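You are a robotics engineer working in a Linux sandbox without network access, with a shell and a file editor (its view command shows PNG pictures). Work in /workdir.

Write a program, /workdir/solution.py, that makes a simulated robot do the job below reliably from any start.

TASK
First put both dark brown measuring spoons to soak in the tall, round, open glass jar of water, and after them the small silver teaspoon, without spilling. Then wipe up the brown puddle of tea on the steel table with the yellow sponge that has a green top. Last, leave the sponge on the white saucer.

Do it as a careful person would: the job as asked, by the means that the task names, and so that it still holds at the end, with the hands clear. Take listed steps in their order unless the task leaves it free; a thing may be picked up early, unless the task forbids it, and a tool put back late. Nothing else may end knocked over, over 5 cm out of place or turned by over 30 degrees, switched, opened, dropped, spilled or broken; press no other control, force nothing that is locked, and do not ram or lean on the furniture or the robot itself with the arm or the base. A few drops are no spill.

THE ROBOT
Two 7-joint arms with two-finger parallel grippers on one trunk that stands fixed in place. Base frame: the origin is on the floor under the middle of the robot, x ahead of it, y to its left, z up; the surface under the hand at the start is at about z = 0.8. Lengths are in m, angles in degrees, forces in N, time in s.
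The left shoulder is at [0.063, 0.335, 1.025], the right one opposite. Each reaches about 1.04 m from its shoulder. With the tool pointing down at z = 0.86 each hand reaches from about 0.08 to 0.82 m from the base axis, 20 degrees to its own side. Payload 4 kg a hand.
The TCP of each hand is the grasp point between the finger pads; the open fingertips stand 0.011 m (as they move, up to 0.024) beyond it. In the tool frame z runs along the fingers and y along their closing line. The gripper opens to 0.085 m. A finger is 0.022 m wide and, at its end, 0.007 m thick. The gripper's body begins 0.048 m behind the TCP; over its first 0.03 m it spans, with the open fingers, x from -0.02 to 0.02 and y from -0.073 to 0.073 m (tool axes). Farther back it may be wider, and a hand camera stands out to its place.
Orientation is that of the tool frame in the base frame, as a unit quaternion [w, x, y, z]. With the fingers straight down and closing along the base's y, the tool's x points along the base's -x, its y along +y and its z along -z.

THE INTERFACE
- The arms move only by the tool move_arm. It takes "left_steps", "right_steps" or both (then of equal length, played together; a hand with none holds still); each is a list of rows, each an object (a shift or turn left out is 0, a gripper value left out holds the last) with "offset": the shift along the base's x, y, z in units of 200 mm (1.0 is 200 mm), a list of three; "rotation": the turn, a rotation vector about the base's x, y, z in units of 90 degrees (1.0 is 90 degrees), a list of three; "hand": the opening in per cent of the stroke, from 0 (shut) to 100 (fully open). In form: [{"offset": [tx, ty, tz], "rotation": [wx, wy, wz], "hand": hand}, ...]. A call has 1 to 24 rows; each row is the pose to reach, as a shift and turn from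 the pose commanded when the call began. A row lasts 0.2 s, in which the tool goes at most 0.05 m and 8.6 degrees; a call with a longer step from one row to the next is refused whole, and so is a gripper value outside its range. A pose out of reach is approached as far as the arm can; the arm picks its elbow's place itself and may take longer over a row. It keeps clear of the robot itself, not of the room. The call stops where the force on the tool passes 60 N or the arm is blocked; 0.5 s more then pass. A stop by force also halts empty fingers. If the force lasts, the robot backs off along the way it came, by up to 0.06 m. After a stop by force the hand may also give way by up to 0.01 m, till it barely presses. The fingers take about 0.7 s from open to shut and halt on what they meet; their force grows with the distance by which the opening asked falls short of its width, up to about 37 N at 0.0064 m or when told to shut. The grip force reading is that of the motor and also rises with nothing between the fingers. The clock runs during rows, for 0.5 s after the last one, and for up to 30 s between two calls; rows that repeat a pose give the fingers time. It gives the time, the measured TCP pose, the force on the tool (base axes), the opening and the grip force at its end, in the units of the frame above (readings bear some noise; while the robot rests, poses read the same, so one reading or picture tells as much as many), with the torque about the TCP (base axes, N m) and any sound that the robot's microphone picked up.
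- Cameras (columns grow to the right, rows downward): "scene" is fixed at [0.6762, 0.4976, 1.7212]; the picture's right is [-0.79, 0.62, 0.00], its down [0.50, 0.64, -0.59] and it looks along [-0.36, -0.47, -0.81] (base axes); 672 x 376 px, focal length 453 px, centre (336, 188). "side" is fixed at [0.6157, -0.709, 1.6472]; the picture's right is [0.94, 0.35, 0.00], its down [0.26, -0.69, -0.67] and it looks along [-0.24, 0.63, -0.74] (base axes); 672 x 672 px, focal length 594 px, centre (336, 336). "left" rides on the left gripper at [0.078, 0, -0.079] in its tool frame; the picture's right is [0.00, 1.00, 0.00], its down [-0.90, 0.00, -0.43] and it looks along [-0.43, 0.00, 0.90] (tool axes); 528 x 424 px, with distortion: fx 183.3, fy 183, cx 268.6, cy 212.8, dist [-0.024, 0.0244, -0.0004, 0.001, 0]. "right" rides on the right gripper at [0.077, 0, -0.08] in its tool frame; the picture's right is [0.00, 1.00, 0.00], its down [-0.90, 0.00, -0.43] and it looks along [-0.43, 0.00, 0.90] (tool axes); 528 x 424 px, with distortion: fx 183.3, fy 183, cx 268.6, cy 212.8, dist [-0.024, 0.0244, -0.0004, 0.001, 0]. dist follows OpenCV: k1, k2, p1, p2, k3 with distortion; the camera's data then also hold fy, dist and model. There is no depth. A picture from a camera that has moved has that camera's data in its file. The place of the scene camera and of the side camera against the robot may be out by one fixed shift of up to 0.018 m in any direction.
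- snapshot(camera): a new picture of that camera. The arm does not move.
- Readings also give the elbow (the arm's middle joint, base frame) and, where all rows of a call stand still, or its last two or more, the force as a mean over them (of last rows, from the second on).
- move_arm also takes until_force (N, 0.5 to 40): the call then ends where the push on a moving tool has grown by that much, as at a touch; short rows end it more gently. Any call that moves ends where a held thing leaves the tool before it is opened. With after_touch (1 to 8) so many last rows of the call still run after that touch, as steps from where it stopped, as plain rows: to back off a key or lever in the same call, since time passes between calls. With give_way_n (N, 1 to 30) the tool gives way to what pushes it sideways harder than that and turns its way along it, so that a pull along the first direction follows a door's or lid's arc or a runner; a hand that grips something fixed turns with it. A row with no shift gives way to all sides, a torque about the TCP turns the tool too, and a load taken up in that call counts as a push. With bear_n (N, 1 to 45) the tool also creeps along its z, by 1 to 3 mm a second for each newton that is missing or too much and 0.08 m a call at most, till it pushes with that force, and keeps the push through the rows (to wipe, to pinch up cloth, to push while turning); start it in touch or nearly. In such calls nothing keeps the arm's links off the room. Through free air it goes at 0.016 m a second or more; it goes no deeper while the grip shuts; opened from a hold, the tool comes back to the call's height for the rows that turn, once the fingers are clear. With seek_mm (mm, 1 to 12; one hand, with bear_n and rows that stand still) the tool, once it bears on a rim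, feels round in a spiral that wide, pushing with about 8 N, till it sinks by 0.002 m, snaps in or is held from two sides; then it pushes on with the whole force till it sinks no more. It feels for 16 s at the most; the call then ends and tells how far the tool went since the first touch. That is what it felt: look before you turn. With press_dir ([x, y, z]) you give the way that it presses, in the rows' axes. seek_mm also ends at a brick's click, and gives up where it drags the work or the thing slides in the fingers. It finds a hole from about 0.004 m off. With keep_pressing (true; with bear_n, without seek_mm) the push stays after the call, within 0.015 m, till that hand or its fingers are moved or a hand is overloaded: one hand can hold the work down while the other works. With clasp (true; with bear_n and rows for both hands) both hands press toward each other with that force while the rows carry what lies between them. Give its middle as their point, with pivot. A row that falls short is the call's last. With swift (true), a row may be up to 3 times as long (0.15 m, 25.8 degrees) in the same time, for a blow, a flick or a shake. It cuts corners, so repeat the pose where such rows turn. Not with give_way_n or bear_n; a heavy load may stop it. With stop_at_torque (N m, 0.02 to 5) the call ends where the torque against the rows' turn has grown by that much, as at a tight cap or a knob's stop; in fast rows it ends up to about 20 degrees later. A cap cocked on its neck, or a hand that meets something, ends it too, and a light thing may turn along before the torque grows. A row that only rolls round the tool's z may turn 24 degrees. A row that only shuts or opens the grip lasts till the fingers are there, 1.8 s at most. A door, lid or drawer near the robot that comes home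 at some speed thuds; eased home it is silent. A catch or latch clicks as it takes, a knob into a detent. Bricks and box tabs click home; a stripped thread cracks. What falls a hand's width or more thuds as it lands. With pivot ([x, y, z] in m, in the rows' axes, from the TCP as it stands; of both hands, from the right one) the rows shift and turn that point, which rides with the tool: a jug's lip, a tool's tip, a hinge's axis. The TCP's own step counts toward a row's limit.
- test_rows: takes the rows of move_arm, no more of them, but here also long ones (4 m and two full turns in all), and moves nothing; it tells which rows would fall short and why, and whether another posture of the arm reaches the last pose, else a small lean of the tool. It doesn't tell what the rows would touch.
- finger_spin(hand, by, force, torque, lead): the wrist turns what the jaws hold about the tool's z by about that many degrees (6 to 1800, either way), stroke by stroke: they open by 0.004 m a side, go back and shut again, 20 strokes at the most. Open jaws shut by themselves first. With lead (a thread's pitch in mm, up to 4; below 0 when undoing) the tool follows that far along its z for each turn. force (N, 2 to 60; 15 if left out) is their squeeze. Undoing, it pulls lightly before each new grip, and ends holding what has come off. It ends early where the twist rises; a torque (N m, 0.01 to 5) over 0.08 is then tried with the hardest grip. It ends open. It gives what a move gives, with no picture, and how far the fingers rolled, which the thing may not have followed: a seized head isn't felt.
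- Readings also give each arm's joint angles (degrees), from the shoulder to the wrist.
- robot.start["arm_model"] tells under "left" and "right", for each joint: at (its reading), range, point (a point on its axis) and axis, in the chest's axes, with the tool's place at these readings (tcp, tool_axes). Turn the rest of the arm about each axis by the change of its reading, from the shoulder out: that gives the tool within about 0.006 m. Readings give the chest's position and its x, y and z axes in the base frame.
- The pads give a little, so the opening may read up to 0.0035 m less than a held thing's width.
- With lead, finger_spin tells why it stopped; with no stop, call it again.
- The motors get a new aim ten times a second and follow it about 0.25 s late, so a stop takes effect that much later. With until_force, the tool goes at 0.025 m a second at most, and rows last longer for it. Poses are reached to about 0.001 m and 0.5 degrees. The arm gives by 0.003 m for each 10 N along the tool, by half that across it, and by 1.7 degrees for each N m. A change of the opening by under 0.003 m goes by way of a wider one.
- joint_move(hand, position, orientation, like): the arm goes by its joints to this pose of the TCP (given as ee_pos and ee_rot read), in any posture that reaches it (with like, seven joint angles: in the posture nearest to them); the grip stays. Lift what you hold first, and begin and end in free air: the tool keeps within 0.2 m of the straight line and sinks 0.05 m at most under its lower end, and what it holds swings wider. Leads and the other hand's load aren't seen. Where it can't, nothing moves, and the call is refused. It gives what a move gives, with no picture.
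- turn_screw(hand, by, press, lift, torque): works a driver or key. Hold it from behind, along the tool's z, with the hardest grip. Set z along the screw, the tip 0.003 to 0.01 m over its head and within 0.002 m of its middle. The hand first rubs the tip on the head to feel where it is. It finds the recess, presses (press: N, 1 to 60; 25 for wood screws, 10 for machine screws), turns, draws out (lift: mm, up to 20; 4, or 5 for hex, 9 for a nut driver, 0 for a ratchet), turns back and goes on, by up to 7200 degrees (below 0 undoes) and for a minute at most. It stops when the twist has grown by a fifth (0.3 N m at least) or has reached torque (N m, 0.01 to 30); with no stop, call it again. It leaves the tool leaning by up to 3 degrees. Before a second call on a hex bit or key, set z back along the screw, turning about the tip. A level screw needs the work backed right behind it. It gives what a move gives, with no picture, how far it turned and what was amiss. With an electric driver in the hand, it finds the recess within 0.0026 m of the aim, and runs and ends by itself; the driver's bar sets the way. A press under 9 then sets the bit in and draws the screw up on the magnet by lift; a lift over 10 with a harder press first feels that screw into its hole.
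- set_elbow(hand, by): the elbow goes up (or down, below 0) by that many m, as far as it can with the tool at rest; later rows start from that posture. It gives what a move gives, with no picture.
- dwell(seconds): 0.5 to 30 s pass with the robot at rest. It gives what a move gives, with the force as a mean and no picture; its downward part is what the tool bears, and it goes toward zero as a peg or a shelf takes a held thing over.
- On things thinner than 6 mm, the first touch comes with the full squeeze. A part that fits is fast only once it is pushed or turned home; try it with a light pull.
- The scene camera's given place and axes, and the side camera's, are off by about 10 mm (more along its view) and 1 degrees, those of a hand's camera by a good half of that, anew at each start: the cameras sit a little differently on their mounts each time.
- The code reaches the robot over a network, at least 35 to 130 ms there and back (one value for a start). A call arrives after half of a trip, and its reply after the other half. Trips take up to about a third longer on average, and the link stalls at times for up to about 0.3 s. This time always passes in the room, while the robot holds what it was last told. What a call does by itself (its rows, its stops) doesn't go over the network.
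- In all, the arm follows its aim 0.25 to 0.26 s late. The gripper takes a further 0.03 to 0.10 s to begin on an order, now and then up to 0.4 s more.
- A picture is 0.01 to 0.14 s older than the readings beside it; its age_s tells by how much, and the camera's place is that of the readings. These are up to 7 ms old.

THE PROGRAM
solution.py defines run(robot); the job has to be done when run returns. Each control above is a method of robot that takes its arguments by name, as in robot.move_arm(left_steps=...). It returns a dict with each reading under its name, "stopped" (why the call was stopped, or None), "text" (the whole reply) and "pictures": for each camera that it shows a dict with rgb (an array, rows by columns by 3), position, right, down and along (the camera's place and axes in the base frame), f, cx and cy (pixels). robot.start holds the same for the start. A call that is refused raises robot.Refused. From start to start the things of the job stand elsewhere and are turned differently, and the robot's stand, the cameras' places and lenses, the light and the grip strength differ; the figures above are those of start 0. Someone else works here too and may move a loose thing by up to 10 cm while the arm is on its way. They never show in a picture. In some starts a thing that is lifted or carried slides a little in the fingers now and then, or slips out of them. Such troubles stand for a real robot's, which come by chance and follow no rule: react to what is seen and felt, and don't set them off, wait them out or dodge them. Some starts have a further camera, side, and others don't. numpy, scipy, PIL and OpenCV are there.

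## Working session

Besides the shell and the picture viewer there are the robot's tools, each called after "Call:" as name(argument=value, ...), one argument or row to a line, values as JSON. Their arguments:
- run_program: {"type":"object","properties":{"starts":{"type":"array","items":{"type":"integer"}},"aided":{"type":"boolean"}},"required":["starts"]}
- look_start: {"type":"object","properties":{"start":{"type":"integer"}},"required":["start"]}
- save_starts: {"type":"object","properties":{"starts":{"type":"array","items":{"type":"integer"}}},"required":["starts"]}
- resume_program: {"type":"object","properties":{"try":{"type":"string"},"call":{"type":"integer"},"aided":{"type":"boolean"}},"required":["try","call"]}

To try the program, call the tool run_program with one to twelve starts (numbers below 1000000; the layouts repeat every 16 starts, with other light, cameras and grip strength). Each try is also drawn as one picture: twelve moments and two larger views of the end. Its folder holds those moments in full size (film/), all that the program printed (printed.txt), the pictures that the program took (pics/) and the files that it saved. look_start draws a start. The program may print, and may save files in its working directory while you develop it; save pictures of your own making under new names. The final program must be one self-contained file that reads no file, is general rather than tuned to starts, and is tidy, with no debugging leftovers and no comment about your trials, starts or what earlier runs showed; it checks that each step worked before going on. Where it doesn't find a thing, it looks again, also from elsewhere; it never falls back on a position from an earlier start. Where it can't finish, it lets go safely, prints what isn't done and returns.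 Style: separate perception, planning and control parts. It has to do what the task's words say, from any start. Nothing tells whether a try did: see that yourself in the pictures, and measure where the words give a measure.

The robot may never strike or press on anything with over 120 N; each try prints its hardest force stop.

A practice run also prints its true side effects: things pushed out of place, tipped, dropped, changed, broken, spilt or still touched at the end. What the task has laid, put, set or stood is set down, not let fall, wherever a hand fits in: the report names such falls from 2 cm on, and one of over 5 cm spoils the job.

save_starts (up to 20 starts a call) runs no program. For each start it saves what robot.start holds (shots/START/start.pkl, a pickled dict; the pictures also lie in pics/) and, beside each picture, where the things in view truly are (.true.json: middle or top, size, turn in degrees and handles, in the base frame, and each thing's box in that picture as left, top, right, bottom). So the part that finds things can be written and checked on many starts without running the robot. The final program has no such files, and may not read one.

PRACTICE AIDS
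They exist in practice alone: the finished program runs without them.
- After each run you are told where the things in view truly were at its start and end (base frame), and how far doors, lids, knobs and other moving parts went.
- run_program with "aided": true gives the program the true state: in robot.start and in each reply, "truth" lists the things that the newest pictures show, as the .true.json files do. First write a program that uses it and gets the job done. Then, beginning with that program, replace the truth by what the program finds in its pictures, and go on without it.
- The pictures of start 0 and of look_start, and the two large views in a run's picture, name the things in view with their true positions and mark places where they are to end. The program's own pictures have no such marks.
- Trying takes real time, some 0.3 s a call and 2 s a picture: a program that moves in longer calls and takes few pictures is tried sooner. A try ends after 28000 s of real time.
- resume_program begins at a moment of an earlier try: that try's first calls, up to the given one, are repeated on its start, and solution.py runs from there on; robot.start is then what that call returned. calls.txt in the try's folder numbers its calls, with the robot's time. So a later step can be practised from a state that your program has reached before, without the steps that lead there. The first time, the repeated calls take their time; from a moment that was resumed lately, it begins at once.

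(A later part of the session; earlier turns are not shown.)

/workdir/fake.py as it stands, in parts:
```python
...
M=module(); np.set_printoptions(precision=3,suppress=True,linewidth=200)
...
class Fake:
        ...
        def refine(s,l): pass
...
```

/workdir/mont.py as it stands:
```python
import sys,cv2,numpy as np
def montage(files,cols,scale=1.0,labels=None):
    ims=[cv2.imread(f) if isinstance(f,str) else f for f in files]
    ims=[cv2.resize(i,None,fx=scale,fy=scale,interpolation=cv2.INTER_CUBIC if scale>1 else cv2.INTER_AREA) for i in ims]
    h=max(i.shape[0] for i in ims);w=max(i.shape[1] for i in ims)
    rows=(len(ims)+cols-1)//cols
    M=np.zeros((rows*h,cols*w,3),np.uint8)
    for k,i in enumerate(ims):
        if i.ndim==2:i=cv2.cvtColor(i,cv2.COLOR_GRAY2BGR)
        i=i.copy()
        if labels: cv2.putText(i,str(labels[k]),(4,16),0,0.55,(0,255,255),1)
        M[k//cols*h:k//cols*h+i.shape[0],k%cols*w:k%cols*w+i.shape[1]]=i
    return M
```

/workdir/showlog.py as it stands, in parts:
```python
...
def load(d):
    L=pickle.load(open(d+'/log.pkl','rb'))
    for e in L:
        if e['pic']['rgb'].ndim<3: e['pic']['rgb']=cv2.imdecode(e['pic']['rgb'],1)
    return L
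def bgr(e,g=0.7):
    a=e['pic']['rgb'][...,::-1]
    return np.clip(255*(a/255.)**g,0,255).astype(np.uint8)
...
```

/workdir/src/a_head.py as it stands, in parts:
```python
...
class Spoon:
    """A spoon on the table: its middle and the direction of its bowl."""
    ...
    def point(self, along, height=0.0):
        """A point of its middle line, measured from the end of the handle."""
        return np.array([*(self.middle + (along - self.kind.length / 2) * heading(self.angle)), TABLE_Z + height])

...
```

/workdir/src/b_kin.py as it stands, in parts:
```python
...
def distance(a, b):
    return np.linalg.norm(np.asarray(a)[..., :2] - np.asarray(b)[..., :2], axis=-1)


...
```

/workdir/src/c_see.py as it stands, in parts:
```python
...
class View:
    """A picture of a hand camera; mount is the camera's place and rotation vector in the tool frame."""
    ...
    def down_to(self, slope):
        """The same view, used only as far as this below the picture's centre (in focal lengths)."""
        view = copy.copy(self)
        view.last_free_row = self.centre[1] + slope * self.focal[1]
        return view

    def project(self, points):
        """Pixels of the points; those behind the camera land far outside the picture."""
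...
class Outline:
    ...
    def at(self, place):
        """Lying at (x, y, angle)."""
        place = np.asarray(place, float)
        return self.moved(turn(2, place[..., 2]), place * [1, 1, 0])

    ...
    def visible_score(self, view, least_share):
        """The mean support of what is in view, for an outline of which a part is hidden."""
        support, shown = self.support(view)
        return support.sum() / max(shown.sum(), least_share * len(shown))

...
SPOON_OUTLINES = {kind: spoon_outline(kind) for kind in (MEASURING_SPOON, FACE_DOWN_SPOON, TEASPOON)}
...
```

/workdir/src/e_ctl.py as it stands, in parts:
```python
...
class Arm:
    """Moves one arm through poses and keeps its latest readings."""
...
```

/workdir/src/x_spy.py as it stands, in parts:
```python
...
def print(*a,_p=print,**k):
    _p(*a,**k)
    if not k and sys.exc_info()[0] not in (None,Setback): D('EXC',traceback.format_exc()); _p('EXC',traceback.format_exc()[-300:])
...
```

```bash
cd /workdir && python t27.py 'runs/013*' 'runs/014*' 'runs/015*' 'runs/018*' 'runs/020*' 'runs/021*' 'runs/024*' 'runs/026*' 'runs/027*' 2>&1 | cut -c1-170; cat src/x_drop.py; head -30 runs/027_start68/calls.txt | cut -c1-200 | tail -4
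```

```text
014_start10  teasp pinch      + 0.0s hand [0.437 0.418 0.874] -> [0.435, 0.423, 0.807] tilt 13 moved [-0.002  0.005]
015_start31  measu dip_spoon  + 3.4s hand [0.426 0.155 1.012] -> [0.411, 0.182, 0.803] tilt 6 moved [-0.015  0.027]
015_start38  teasp dip_spoon  + 5.4s hand [0.406 0.345 1.08 ] -> [0.397, 0.351, 0.807] tilt 13 moved [-0.009  0.006]
015_start40  measu dip_spoon  + 8.4s hand [0.546 0.234 1.131] -> [0.663, 0.195, 0.803] tilt 6 moved [ 0.117 -0.039]
015_start40  teasp dip_spoon  + 3.5s hand [0.445 0.328 1.009] -> [0.336, 0.286, 0.807] tilt 13 moved [-0.109 -0.042]
015_start40  teasp clear_hands +33.4s hand [0.395 0.296 1.046] -> [0.376, 0.267, 0.807] tilt 13 moved [-0.019 -0.029]
018_start31  measu dip_spoon  + 5.6s hand [0.467 0.088 1.146] -> [0.318, -0.028, 0.811] tilt 180 moved [-0.149 -0.116]
018_start31  teasp dip_spoon  + 5.4s hand [0.488 0.267 1.08 ] -> [0.552, 0.278, 0.807] tilt 18 moved [0.064 0.011]
018_start40  measu pinch      + 0.0s hand [0.352 0.199 0.874] -> [0.414, 0.202, 0.803] tilt 6 moved [0.062 0.003]
018_start40  measu dip_spoon  + 8.6s hand [0.558 0.245 1.131] -> [0.515, 0.316, 0.803] tilt 6 moved [-0.043  0.071]
021_start50  teasp pinch      + 0.0s hand [0.417 0.469 0.875] -> [0.413, 0.464, 0.807] tilt 18 moved [-0.004 -0.005]
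021_start51  measu dip_spoon  + 3.5s hand [0.416 0.165 1.003] -> [0.419, 0.134, 0.811] tilt 180 moved [ 0.003 -0.031]
024_start54  measu dip_spoon  + 8.9s hand [0.545 0.098 1.07 ] -> [0.465, 0.002, 0.803] tilt 6 moved [-0.08  -0.096]
024_start56  measu pinch      + 0.0s hand [0.349 0.128 0.875] -> [0.417, 0.128, 0.803] tilt 6 moved [0.068 0.   ]
026_start55  measu dip_spoon  + 7.7s hand [0.496 0.105 1.13 ] -> [0.467, 0.162, 0.803] tilt 6 moved [-0.029  0.057]
026_start55  teasp pinch      + 0.0s hand [0.692 0.197 0.875] -> [0.688, 0.206, 0.807] tilt 0 moved [-0.004  0.009]
026_start58  measu pinch      + 0.0s hand [0.349 0.129 0.873] -> [0.418, 0.133, 0.803] tilt 6 moved [0.069 0.004]
026_start58  measu pinch      + 0.0s hand [0.383 0.174 0.875] -> [0.429, 0.13, 0.811] tilt 180 moved [ 0.046 -0.044]
026_start62  measu pinch      + 0.0s hand [0.551 0.034 0.874] -> [0.526, 0.094, 0.803] tilt 6 moved [-0.025  0.06 ]
026_start62  measu pinch      + 0.0s hand [0.613 0.144 0.874] -> [0.632, 0.206, 0.811] tilt 180 moved [0.019 0.062]
026_start62  measu dip_spoon  + 3.8s hand [0.621 0.138 1.046] -> [0.615, 0.122, 0.811] tilt 180 moved [-0.006 -0.016]
026_start65  measu pinch      + 0.0s hand [ 0.374 -0.02   0.876] -> [0.428, 0.036, 0.803] tilt 6 moved [0.054 0.056]
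026_start65  measu dip_spoon  + 3.7s hand [0.381 0.088 0.999] -> [0.35, 0.106, 0.811] tilt 180 moved [-0.031  0.018]
027_start68  measu dip_spoon  + 3.0s hand [0.401 0.247 1.069] -> [0.382, 0.255, 0.798] tilt 10 moved [-0.019  0.008]
027_start68  measu pinch      + 0.0s hand [0.398 0.178 0.875] -> [0.466, 0.179, 0.803] tilt 6 moved [0.068 0.001]
027_start68  measu dip_spoon  + 3.0s hand [0.442 0.148 1.084] -> [0.382, 0.255, 0.798] tilt 10 moved [-0.06   0.107]
76 runs


_go=Job.go
def go(s,arm,way,opening=None):
    if arm.load and way is not None and chain0() in('dip_spoon','wipe','wipe_up','leave_sponge_on_saucer'):
        name=next((k for k,v in s.last_load.items() if v is arm.load),'sponge')
        left=s.__dict__.setdefault('drops',{'teaspoon':1,'measuring spoon':2,'sponge':2})
        path=sample_path([arm.pose,*way]); rng=np.random.default_rng(int(arm.reply['time']*100))
        if left[name] and len(path)>(15 if arm is s.left else 4) and rng.random()<(0.8 if arm is s.left else 0.45):
            left[name]-=1
            f=rng.uniform(0.1,0.9)
            arm.move(path[1:int(f*len(path))+2]); D('TESTDROP',name,round(f,2),arm.pose)
            arm.set_opening(0.04 if arm is s.left else FULL_OPENING); arm.set_opening(0); arm.load=None
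            raise Setback('test drop of the '+name)
    return _go(s,arm,way,opening)
def chain0(): return chain()[0]
Job.go=go
27 58.4 s move_arm
28 59.5 s move_arm
29 61.3 s move_arm
30 64.3 s move_arm
```

```bash
cd /workdir && grep -n -B2 "still_there False" runs/027_start68/dbg.txt | grep "pic " | head; cat showlog.py; for d in runs/02[0-7]_start*; do [ -f $d/dbg.txt ] && echo -n "$(basename $d):$(grep -B2 'still_there False' $d/dbg.txt | grep -c 'pic .* pick_spoon') "; done; echo; cat fake.py | head -120
```

```text
91-  pic 25 left pick_spoon
107-  pic 28 left pick_spoon
124-  pic 31 left pick_spoon
import sys,pickle
from mont import *
def load(d):
    L=pickle.load(open(d+'/log.pkl','rb'))
    for e in L:
        if e['pic']['rgb'].ndim<3: e['pic']['rgb']=cv2.imdecode(e['pic']['rgb'],1)
    return L
def bgr(e,g=0.7):
    a=e['pic']['rgb'][...,::-1]
    return np.clip(255*(a/255.)**g,0,255).astype(np.uint8)
if __name__=='__main__':
    L=load(sys.argv[1]); idx=[int(x) for x in sys.argv[4:]] or range(len(L))
    cv2.imwrite('v/a.png',montage([bgr(L[i]) for i in idx],int(sys.argv[2]),float(sys.argv[3]),[f"{i} {L[i]['cam']} {L[i]['tag']}" for i in idx]))
020_start31:0 020_start38:0 020_start40:0 020_start44:0 021_start45:0 021_start46:0 021_start47:0 021_start50:0 021_start51:0 021_start52:0 022_start52:0 023_start51:0 024_start54:0 024_start55:0 024_start56:0 024_start57:0 024_start58:0 024_start59:1 024_start60:0 024_start65:1 025_start0:0 026_start55:0 026_start58:3 026_start60:0 026_start61:0 026_start62:0 026_start65:0 027_start66:1 027_start67:0 027_start68:3 027_start69:0 027_start70:0 027_start71:0 027_start72:0 027_start73:0 027_start74:0 027_start75:1 027_start76:1 027_start77:0 
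"""kinematic stand-in for the robot with stubbed perception, to catch plain errors before a real run"""
import sys,pickle,json,numpy as np,time,copy,types,traceback
from scipy.spatial.transform import Rotation as Rot
def module():
    M=types.ModuleType('M'); sys.modules['M']=M
    exec(compile(''.join(open('src/'+f).read() for f in 'a_head.py b_kin.py c_see.py d_plan.py e_ctl.py f_job.py'.split()),'solution.py','exec'),M.__dict__); return M
M=module(); np.set_printoptions(precision=3,suppress=True,linewidth=200)
PUD={0:(.589,-.127),1:(.588,-.126),2:(.639,-.126),3:(.64,-.177),4:(.688,-.074),5:(.639,-.177),6:(.589,-.127),7:(.69,-.178),8:(.639,-.127),9:(.639,-.077),10:(.639,-.126),11:(.636,-.175)}
def layout(n):
    T={}
    for c in('scene','side','left','right'):
        for t in json.load(open(f'shots/{n}/pics/000_{c}.true.json'))['things']: T[(t['name'],tuple(t['centre']))]=t
    sc=M.Scene()
    for t in T.values():
        c=np.array(t['centre'][:2])
        if t['name']=='measuring spoon': sc.spoons.append(M.Spoon(M.MEASURING_SPOON,c,t['yaw']))
        if t['name']=='teaspoon': sc.spoons.append(M.Spoon(M.TEASPOON,c,t['yaw']))
        if 'jar' in t['name']: sc.jar=c
        if t['name']=='saucer': sc.saucer=c
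        if t['name']=='sponge':
            k=np.array(t['corners'])[:,:2]; e=max([k[1]-k[0],k[2]-k[1]],key=np.linalg.norm); sc.sponge=M.Sponge(c,float(M.bearing(e)),0.8)
    g=M.grid_round(np.array(PUD.get(n,(.64,-.127))),0.04); sc.puddle=g[M.distance(g,g.mean((0,1)))<0.038]
    return sc
class Fake:
    class Refused(Exception): pass
    def __init__(s,n,verbose):
        s.start=pickle.load(open(f'shots/{n}/start.pkl','rb')); s.s=dict(s.start); s.s['stopped']=None; s.v=verbose; s.sc=layout(n); s.worst=99; s.width=0.001
    def snapshot(s,camera): return dict(pictures={camera:s.start['pictures'][camera]})
    def joint_move(s,**k): return s.s
    def move_arm(s,left_steps=None,right_steps=None,**k):
        h='left' if left_steps else 'right'; rows=left_steps or right_steps; assert len(rows)<=24
        q=s.s[h+'_ee_rot']; R0=Rot.from_quat([*q[1:],q[0]]); p0=np.array(s.s[h+'_ee_pos']); pp,Rp=p0,R0; s.s=dict(s.s); s.s['stopped']=None
        for r in rows:
            p=p0+0.2*np.array(r.get('offset',[0,0,0])); R=Rot.from_rotvec(np.array(r.get('rotation',[0,0,0]))*np.pi/2)*R0
            assert np.linalg.norm(p-pp)<=0.05 and np.degrees((R*Rp.inv()).magnitude())<=8.6,(np.linalg.norm(p-pp),np.degrees((R*Rp.inv()).magnitude())); pp,Rp=p,R
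            if 'hand' in r: s.s[h+'_opening']=r['hand']*0.00085 or s.width
            if 'until_force' in k and (M.placed(np.array([*p,0,0,0]),np.zeros((1,3)))[0,0]+R.apply(M.hand_points(s.s[h+'_opening'] if h=='left' else 0.047)[:6]))[:,2].min()<(-0.0005+0.8 if h=='left' else 0.8055): s.s['stopped']='as much as was asked'; break
        q=R.as_quat(); s.s[h+'_ee_pos']=np.round(p,4).tolist(); s.s[h+'_ee_rot']=[q[3],*q[:3]]
        yaw,roll,pitch=(R*Rot.from_euler('y',180,degrees=True)).as_euler('ZXY',degrees=True); po=np.array([*p,yaw,-pitch,roll])
        j=s.s[h+'_joint angles']=M.joint_angles(h,po)[0].tolist(); s.s[h+'_elbow']=(M.shoulder(h)+M.turn(2,M.MIRROR[h]*j[0])@M.turn(1,j[1])@[0,0,M.UPPER_ARM]).tolist(); s.s['time']+=0.2*len(rows)+0.5
        if s.v: print(f"{s.s['time']:6.1f}",h[0],len(rows),po,np.round(j),sys._getframe(4).f_code.co_name)
        return s.s
def one(n,verbose=False):
    f=Fake(n,verbose); sc=f.sc; out=[]; st={'n':0}
    class Cal:
        def __init__(s,v): s.views=v; s.mount=v[0].mount
        def refine(s,l): pass
    M.Calibration=Cal; M.find_landmarks=lambda v:[]
    M.find_jar=lambda *a:sc.jar; M.find_saucer=lambda *a:sc.saucer; M.find_puddle=lambda *a:sc.puddle
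    def fs(v,g,s):
        if sys._getframe(1).f_code.co_name=='check_sponge_on_saucer': return M.Sponge(sc.saucer,0,0.81)
        return sc.sponge
    M.find_sponge=fs
    M.possible_spoons=lambda v,kind,g,count,scene:[(2.0,copy.copy(x)) for x in (scene.lying(kind) if len(v)<3 else sc.lying(kind))]
    M.still_there=lambda *a:True; M.sponge_in_fingers=lambda v:True; M.find_hold=lambda v,h,o:h; M.find_tea_left=lambda *a:[]
    def stand(v,jar):
        st['n']+=1
        return [np.array([[-0.025,0.01,0.824],[0.052,-0.02,0.973]]),np.array([[0.01,0.024,0.824],[0.01,-0.055,0.973]])][:st['n']]
    M.find_standing=stand
    pd=M.plan_dip
    def plan(*a):
        t=time.process_time(); d=pd(*a); out.append(f'dip {d and d.release} bz {d and round(d.bowl_z,3)} {time.process_time()-t:.1f}s'); return d
    wr=M.winding_route; sg,pg=M.spoon_grasp,M.sponge_grasp
    def spg(sp,x):
        g=sg(sp,x); f.width=x.kind.width(x.kind.grip_at)
        if g and (abs(M.wrap(g.pose[3]-180-x.angle))>1 or g.pose[4:].any()): out.append(f'odd {x.kind.name} skew {M.wrap(g.pose[3]-180-x.angle):.0f} {g.pose[4:]}')
        return g
    def pgg(sp,x,tea):
        t=time.process_time(); g=pg(sp,x,tea)
        if g and (abs(M.wrap(g.pose[3]-x.angle,180))>1 or g.pose[4:].any()): out.append(f'odd sponge skew {M.wrap(g.pose[3]-x.angle,180):.0f} {g.pose[4:]} {time.process_time()-t:.1f}s')
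        return g
    M.spoon_grasp,M.sponge_grasp=spg,pgg
    rt=M.Space.route
    def route(sp,st,go,body,cr):
        t=time.process_time(); w=rt(sp,st,go,body,cr)
        if w is not None and sp.load is not None and sp.side=='left':
            c=M.placed(M.sample_path([st,*w]),sp.load.mean(0)[None])[:,0]; o=sc.lying(M.MEASURING_SPOON)[0].middle[0]-0.06+0.45*(c[:,2]-0.8)-c[:,0]
            out.append(f'carry over {o[0]:.3f} max {o.max():.3f} end {o[-1]:.3f} mean+ {np.maximum(o,0).mean():.3f} n {len(o)} top {c[:,2].max():.2f} {time.process_time()-t:.1f}s')
        return w
    M.Space.route=route
    def wind(*a):
        t=time.process_time(); d=wr(*a); out.append(f"wind {a[0]} {d and np.array(d).round(2).tolist()} {time.process_time()-t:.1f}s"); return d
    M.winding_route=wind; M.plan_dip=plan; M.print=lambda *a:out.append(' '.join(map(str,a))); t=time.process_time()
    try: M.run(f)
    except Exception: out.append(traceback.format_exc())
    M.Space.route=rt; M.plan_dip=pd; M.winding_route=wr; M.spoon_grasp,M.sponge_grasp=sg,pg
    return f"== {n} t {f.s['time']:.0f} cpu {time.process_time()-t:.0f}\n  "+'\n  '.join(out)
if __name__=='__main__':
    a=[int(x) for x in sys.argv[1:]]
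    if len(a)==1: print(one(a[0],True))
    else:
        from multiprocessing import Pool
        for o in Pool(2).map(one,a or range(16)): print(o)
```

```bash
cd /workdir && cp -r src src_bak8 && cat > t37.py <<'E'
"""still_there scores at the spoon grasp: truth place vs shifted"""
import sys,glob,os,numpy as np,cv2
from fake import M
from showlog import load,bgr,montage
ims=[];lab=[]
for d in sorted(sum((glob.glob(a) for a in sys.argv[1:]),[])):
    if not os.path.exists(d+'/log.pkl'): continue
    L=load(d); out=[]
    for i,e in enumerate(L):
        if e['tag']!='pick_spoon': continue
        a=M.Arm.__new__(M.Arm); a.side='left'; a.reply=e['read']
        v=M.View(e['pic'],a.pose,e['mount']['left']).down_to(0.28)
        s=min(e['scene']['spoons'],key=lambda s:M.distance(M.Spoon(M.TEASPOON if s['kind']=='teaspoon' else M.MEASURING_SPOON,s['middle'],s['angle']).point(0.056 if s['kind']=='teaspoon' else 0.024),a.pose))
        k={'teaspoon':M.TEASPOON,'measuring spoon':M.MEASURING_SPOON}.get(s['kind'],M.FACE_DOWN_SPOON); o=M.SPOON_OUTLINES[k]; p=np.array([*s['middle'],s['angle']])
        q=M.refine([v],o,p,0.004); sc=o.at(q).visible_score(v,0.3)
        out.append(f"{i}{s['kind'][0]} {sc:.2f}/{1000*M.distance(p,q):.1f}")
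        if sc<0.5 or M.distance(p,q)>0.006:
            im=cv2.resize(bgr(e,0.5),None,fx=2,fy=2)
            for x,y in v.project(o.at(q).points): cv2.circle(im,(int(2*x+1),int(2*y+1)),1,(0,0,255),-1)
            ims.append(im[:600,230:830]); lab.append(d[5:]+' '+out[-1])
    print(d[5:],' '.join(out))
cv2.imwrite('v/a.png',montage(ims[:12],4,0.55,lab[:12]))
E
python t37.py 'runs/02[4-7]*'
```

```text
024_start54 13m 0.78/2.0 25m 0.63/4.3 39m 0.92/3.4 51m 0.82/3.5 63m 0.76/0.5 73t 0.78/0.7 89t 0.86/1.9
024_start56 13m 0.82/1.4 25m 0.90/2.5 33m 0.83/3.0 45m 0.89/2.0 57m 0.77/2.8 67t 0.84/2.1 79t 0.72/1.5
024_start57 13m 0.85/2.8 25m 0.86/3.2 37m 0.55/2.0 49m 0.81/2.9 59t 0.87/1.9 75t 0.77/2.1
024_start59 13m 0.81/2.4 23m 0.84/2.5 35m 0.93/0.1 49m 0.90/0.3 59t 0.03/2.4 62t 0.76/5.4
025_start0 
026_start55 13m 0.81/3.1 25m 0.72/2.0 37m 0.69/4.7 47m 0.78/2.1 59m 0.88/2.5 69t 0.80/2.2 83t 0.72/1.0 95t 0.80/1.6
026_start61 13m 0.84/3.3 21m 0.78/3.7 29t 0.85/1.1 41t 0.78/0.4
026_start65 13m 0.81/5.2 25m 0.81/1.8 37m 0.76/1.3 51m 0.91/1.8 63m 0.85/1.8 71m 0.92/2.4 81t 0.82/1.8 95t 0.82/0.3
027_start66 13m 0.80/5.8 21m 0.81/2.3 29t 0.34/3.4 43t 0.80/0.3
027_start67 13m 0.80/3.3 23m 0.84/2.3 33t 0.81/3.7
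027_start68 13m 0.81/2.1 25m 0.75/6.0 28m 0.80/6.0 31m 0.78/8.0 34m 0.75/3.9 46m 0.76/2.5 73m 0.89/3.4
027_start69 13m 0.85/3.4 23m 0.78/3.9 33t 0.75/1.3
027_start70 13m 0.79/3.8 23m 0.83/3.7 33t 0.84/0.9
027_start71 13m 0.83/5.4 23m 0.74/2.4 33t 0.82/1.4
027_start72 13m 0.78/3.9 25m 0.74/5.3 37t 0.83/0.6
027_start73 13m 0.82/2.3 21m 0.74/5.0 29t 0.87/1.3
027_start74 13m 0.75/4.9 21m 0.77/4.6 31t 0.65/1.2
027_start75 13m 0.83/5.8 21m 0.85/0.9 31t 0.19/7.7 34t 0.78/0.4
027_start76 13m 0.88/1.9 23m 0.80/3.1 33t 0.21/7.3 262t 0.84/1.0
027_start77 13m 0.79/2.8 23m 0.77/0.7 33t 0.84/0.5
```

View /workdir/v/a.png

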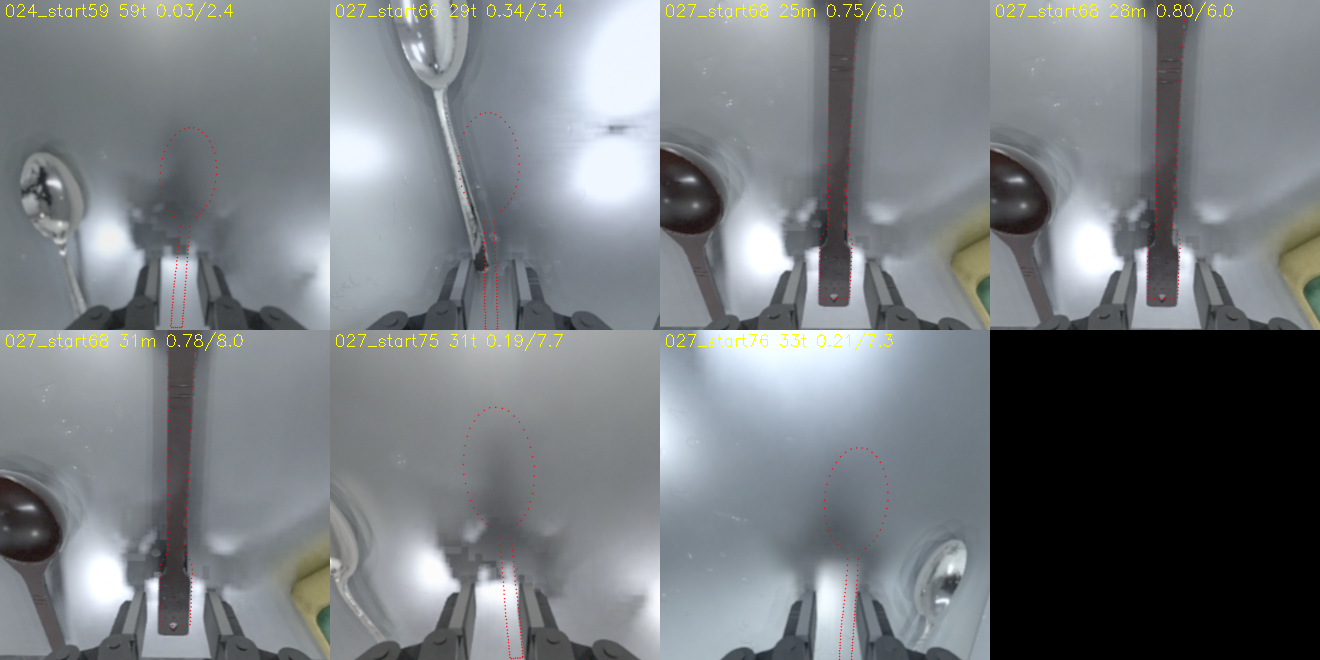

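```bash
cd /workdir && cat ed.py fake2.py t33.py | cut -c1-260; cat src/x_resume.py src/x_drag.py | cut -c1-220; grep -n "" runs/027_start76/calls.txt | sed -n 92,104p
```

```text
def sub(f,a,b):
    f='/workdir/src/'+f; s=open(f).read(); assert s.count(a)==1,(f,a,s.count(a)); open(f,'w').write(s.replace(a,b))
def between(f,a,b,new):
    f='/workdir/src/'+f; s=open(f).read(); assert s.count(a)==1,(f,a,s.count(a)); i=s.index(a); j=s.index(b,i+1) if b else len(s); open(f,'w').write(s[:i]+new+s[j:])
import fake,numpy as np,sys,itertools
M=fake.M; base=fake.layout
def rand(n):
    r=np.random.default_rng(n); off=r.choice([-0.05,0,0.05],2)
    U=lambda x0,x1,y0,y1: np.array([r.uniform(x0,x1),r.uniform(y0,y1)])+off
    while True:
        sc=M.Scene(); sc.spoons=[M.Spoon(M.MEASURING_SPOON,np.array([0.422,0.199])+off,0.),M.Spoon(M.MEASURING_SPOON,np.array([0.419,0.128])+off,0.),M.Spoon(M.TEASPOON,U(0.33,0.55,0.25,0.58),r.uniform(-180,180))]
        sc.jar=U(0.5,0.79,-0.06,0.42); sc.sponge=M.Sponge(U(0.32,0.62,-0.3,0.19),r.uniform(0,180),0.8); sc.saucer=U(0.35,0.69,-0.5,-0.14)
        pud=np.array([0.639,-0.127])+off; g=M.grid_round(pud,0.04); sc.puddle=g[M.distance(g,pud)<0.04]
        B=list(sc.blocks())+[(0,pud,pud,0.04,0)]
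        if all(a[0] is b[0] or M.segment_distance(np.linspace(a[1],a[2],20),b[1],b[2]).min()-a[3]-b[3]>0.015 for a,b in itertools.combinations(B,2)): return sc
class F(fake.Fake):
    def __init__(s,n,v):
        fake.layout=lambda k:rand(n); super().__init__(n%16,v)
Base=fake.Fake; fake.Fake=F
def one(n):
    o=fake.one(n); sc=rand(n)
    if 'Setback' in o or 'Trace' in o: o+=f"\n  L jar {sc.jar} tea {sc.spoons[2].place} m {sc.spoons[0].middle} sponge {sc.sponge.place} saucer {sc.saucer}"
    return o
if __name__=='__main__':
    a=[int(x) for x in sys.argv[1:]]
    if len(a)==1: print(fake.one(a[0],True))
    else:
        from multiprocessing import Pool
        for o in Pool(2).imap(one,range(*a) if len(a)==2 else a): print(o,flush=True)
"""the stuck spoons of the drop tests"""
import fake,pickle,numpy as np,time,sys
M=fake.M
K={'measuring spoon':M.MEASURING_SPOON,'measuring spoon down':M.FACE_DOWN_SPOON,'teaspoon':M.TEASPOON}
def scene(e):
    s=e['scene']; sc=M.Scene(jar=s['jar'],saucer=s['saucer'],puddle=s['puddle'],open_ground=s['open_ground'])
    sc.spoons=[M.Spoon(K[x['kind']],x['middle'],x['angle']) for x in s['spoons']]
    if s['sponge']: sc.sponge=M.Sponge(**s['sponge'])
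    return sc
other=np.array([M.shoulder('right'),[0.15,-0.35,1.43],[0.45,-0.42,1.44],[0.45,-0.42,1.13]])
if __name__=='__main__':
  for run in ('024_start58','024_start60','024_start65','021_start51'):
    L=pickle.load(open(f'runs/{run}/log.pkl','rb'))
    idx=[i for i,e in enumerate(L) if e['tag']=='look_at_spoon' and i+1<len(L) and L[i+1]['tag']=='sweep']
    for i in idx[:1]+idx[-2:]:
        sc=scene(L[i+1]); print(run,i,'jar',sc.jar,[(t['name'][:5],t['centre'],t['yaw'],t['tilt']) for t in L[i]['truth'] if 'spoon' in t['name']])
        for sp in sc.spoons:
            space=M.Space(sc,'left',other,None,(sp,)); t=time.process_time()
            g=M.spoon_grasp(space,sp); d=M.plan_drag(space,sp)
            print('   ',sp.kind.name,sp.kind.bowl_depth>0,sp.place,'gap %.3f'%space.gap_to_things(sp.points()),'grasp',g and g.pose[3:],'drag',d,'%.1fs'%(time.process_time()-t))

SOAKED=2
_run2=run
def run(robot):
    start=dict(robot.start); start['pictures']={c:robot.snapshot(camera=c)['pictures'][c] for c in('left','right')}
    class R:
        Refused=robot.Refused
        def __getattr__(s,n): return start if n=='start' else getattr(robot,n)
    _i=Job.__init__
    def j(s,r): _i(s,r); s.soaking['measuring spoon']=SOAKED
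    Job.__init__=j
    _run2(R())

def _test(robot):
    job=Job(robot); job.get_bearings(); arm=job.left
    def one(spoon,along,z,pitch,direction,force):
        kind=spoon.kind
        spoon=job.look_at_spoon(kind,spoon)
        space=job.space(arm,spoon)
        tips=spoon.point(along,z+tip_lift(pitch,0,0))
        g=best_grasp(space,[(Grasp(pose_placing([0,0,fingertip_z(0)],tips,yaw,pitch),0.0),abs(wrap(yaw-spoon.angle,180))/90) for yaw in all_yaws('left')])
        D('TEST',kind.name,along,pitch,direction,force,g)
        job.travel(arm,g.above(0.04),spoon,opening=0.0)
        t=arm.touch(g.above(-0.012),0.003,force=1.5); D('touched',t,arm.pose-g.pose); arm.view()
        sh=0.06*heading(spoon.angle+direction)
        k=dict(bear_n=force,press_dir=[0,0,-1]) if force else {}
        D('stop',arm.follow(shifted(arm.pose,*sh),step=0.006,**k)); arm.view()
        arm.rise(0.05); arm.set_opening(0.05)
        new=job.look_at_spoon(kind,spoon.moved(sh)); D('RESULT',kind.name,along,pitch,direction,force,'asked',sh,'point moved',(new.point(along)-spoon.point(along))[:2],'turned',wrap(new.angle-spoon.angle))
        return new
    def open_dir(spoon):
        def room(d): return min(job.space(arm,spoon).gap_to_things(np.array([spoon.moved(0.06*heading(spoon.angle+d)).point(a) for a in np.linspace(0,spoon.kind.length,8)])),0.06)-abs(spoon.moved(0.06*heading(spoon.angle
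        return max((90,-90,60,-60,120,-120),key=room)
    m=job.scene.lying(MEASURING_SPOON)[0]; t=job.scene.lying(TEASPOON)[0]
    for along,z,pitch,force in((0.17,0.008,0,3),(0.03,0.005,0,3),(0.1,0.012,-25,3),(0.17,0.008,-25,0)):
        try: m=one(m,along,z,pitch,open_dir(m),force)
        except Setback as e: D('fail',e); job.clear_hands()
    for along,z,pitch,force in((0.1175,0.005,0,3),(0.02,0.002,0,3),(0.07,0.009,-25,3),(0.1175,0.005,-25,3)):
        try: t=one(t,along,z,pitch,open_dir(t),force)
        except Setback as e: D('fail',e); job.clear_hands()
    job.clear_hands()
_run=_test
92:92 186.2 s move_arm
93:93 186.4 s snapshot
94:94 188.3 s move_arm
95:95 189.9 s move_arm
96:96 190.1 s snapshot
97:97 192.3 s move_arm
98:98 192.5 s snapshot
99:99 195.3 s move_arm
100:100 196.6 s move_arm
101:101 197.8 s move_arm
102:102 199.6 s move_arm
103:103 201.8 s move_arm
104:104 202.0 s snapshot
```

```bash
cd /workdir && python showlog.py runs/027_start76 3 0.8 34 35 36 && cp v/a.png v/b.png
```

```text
(no output)
```

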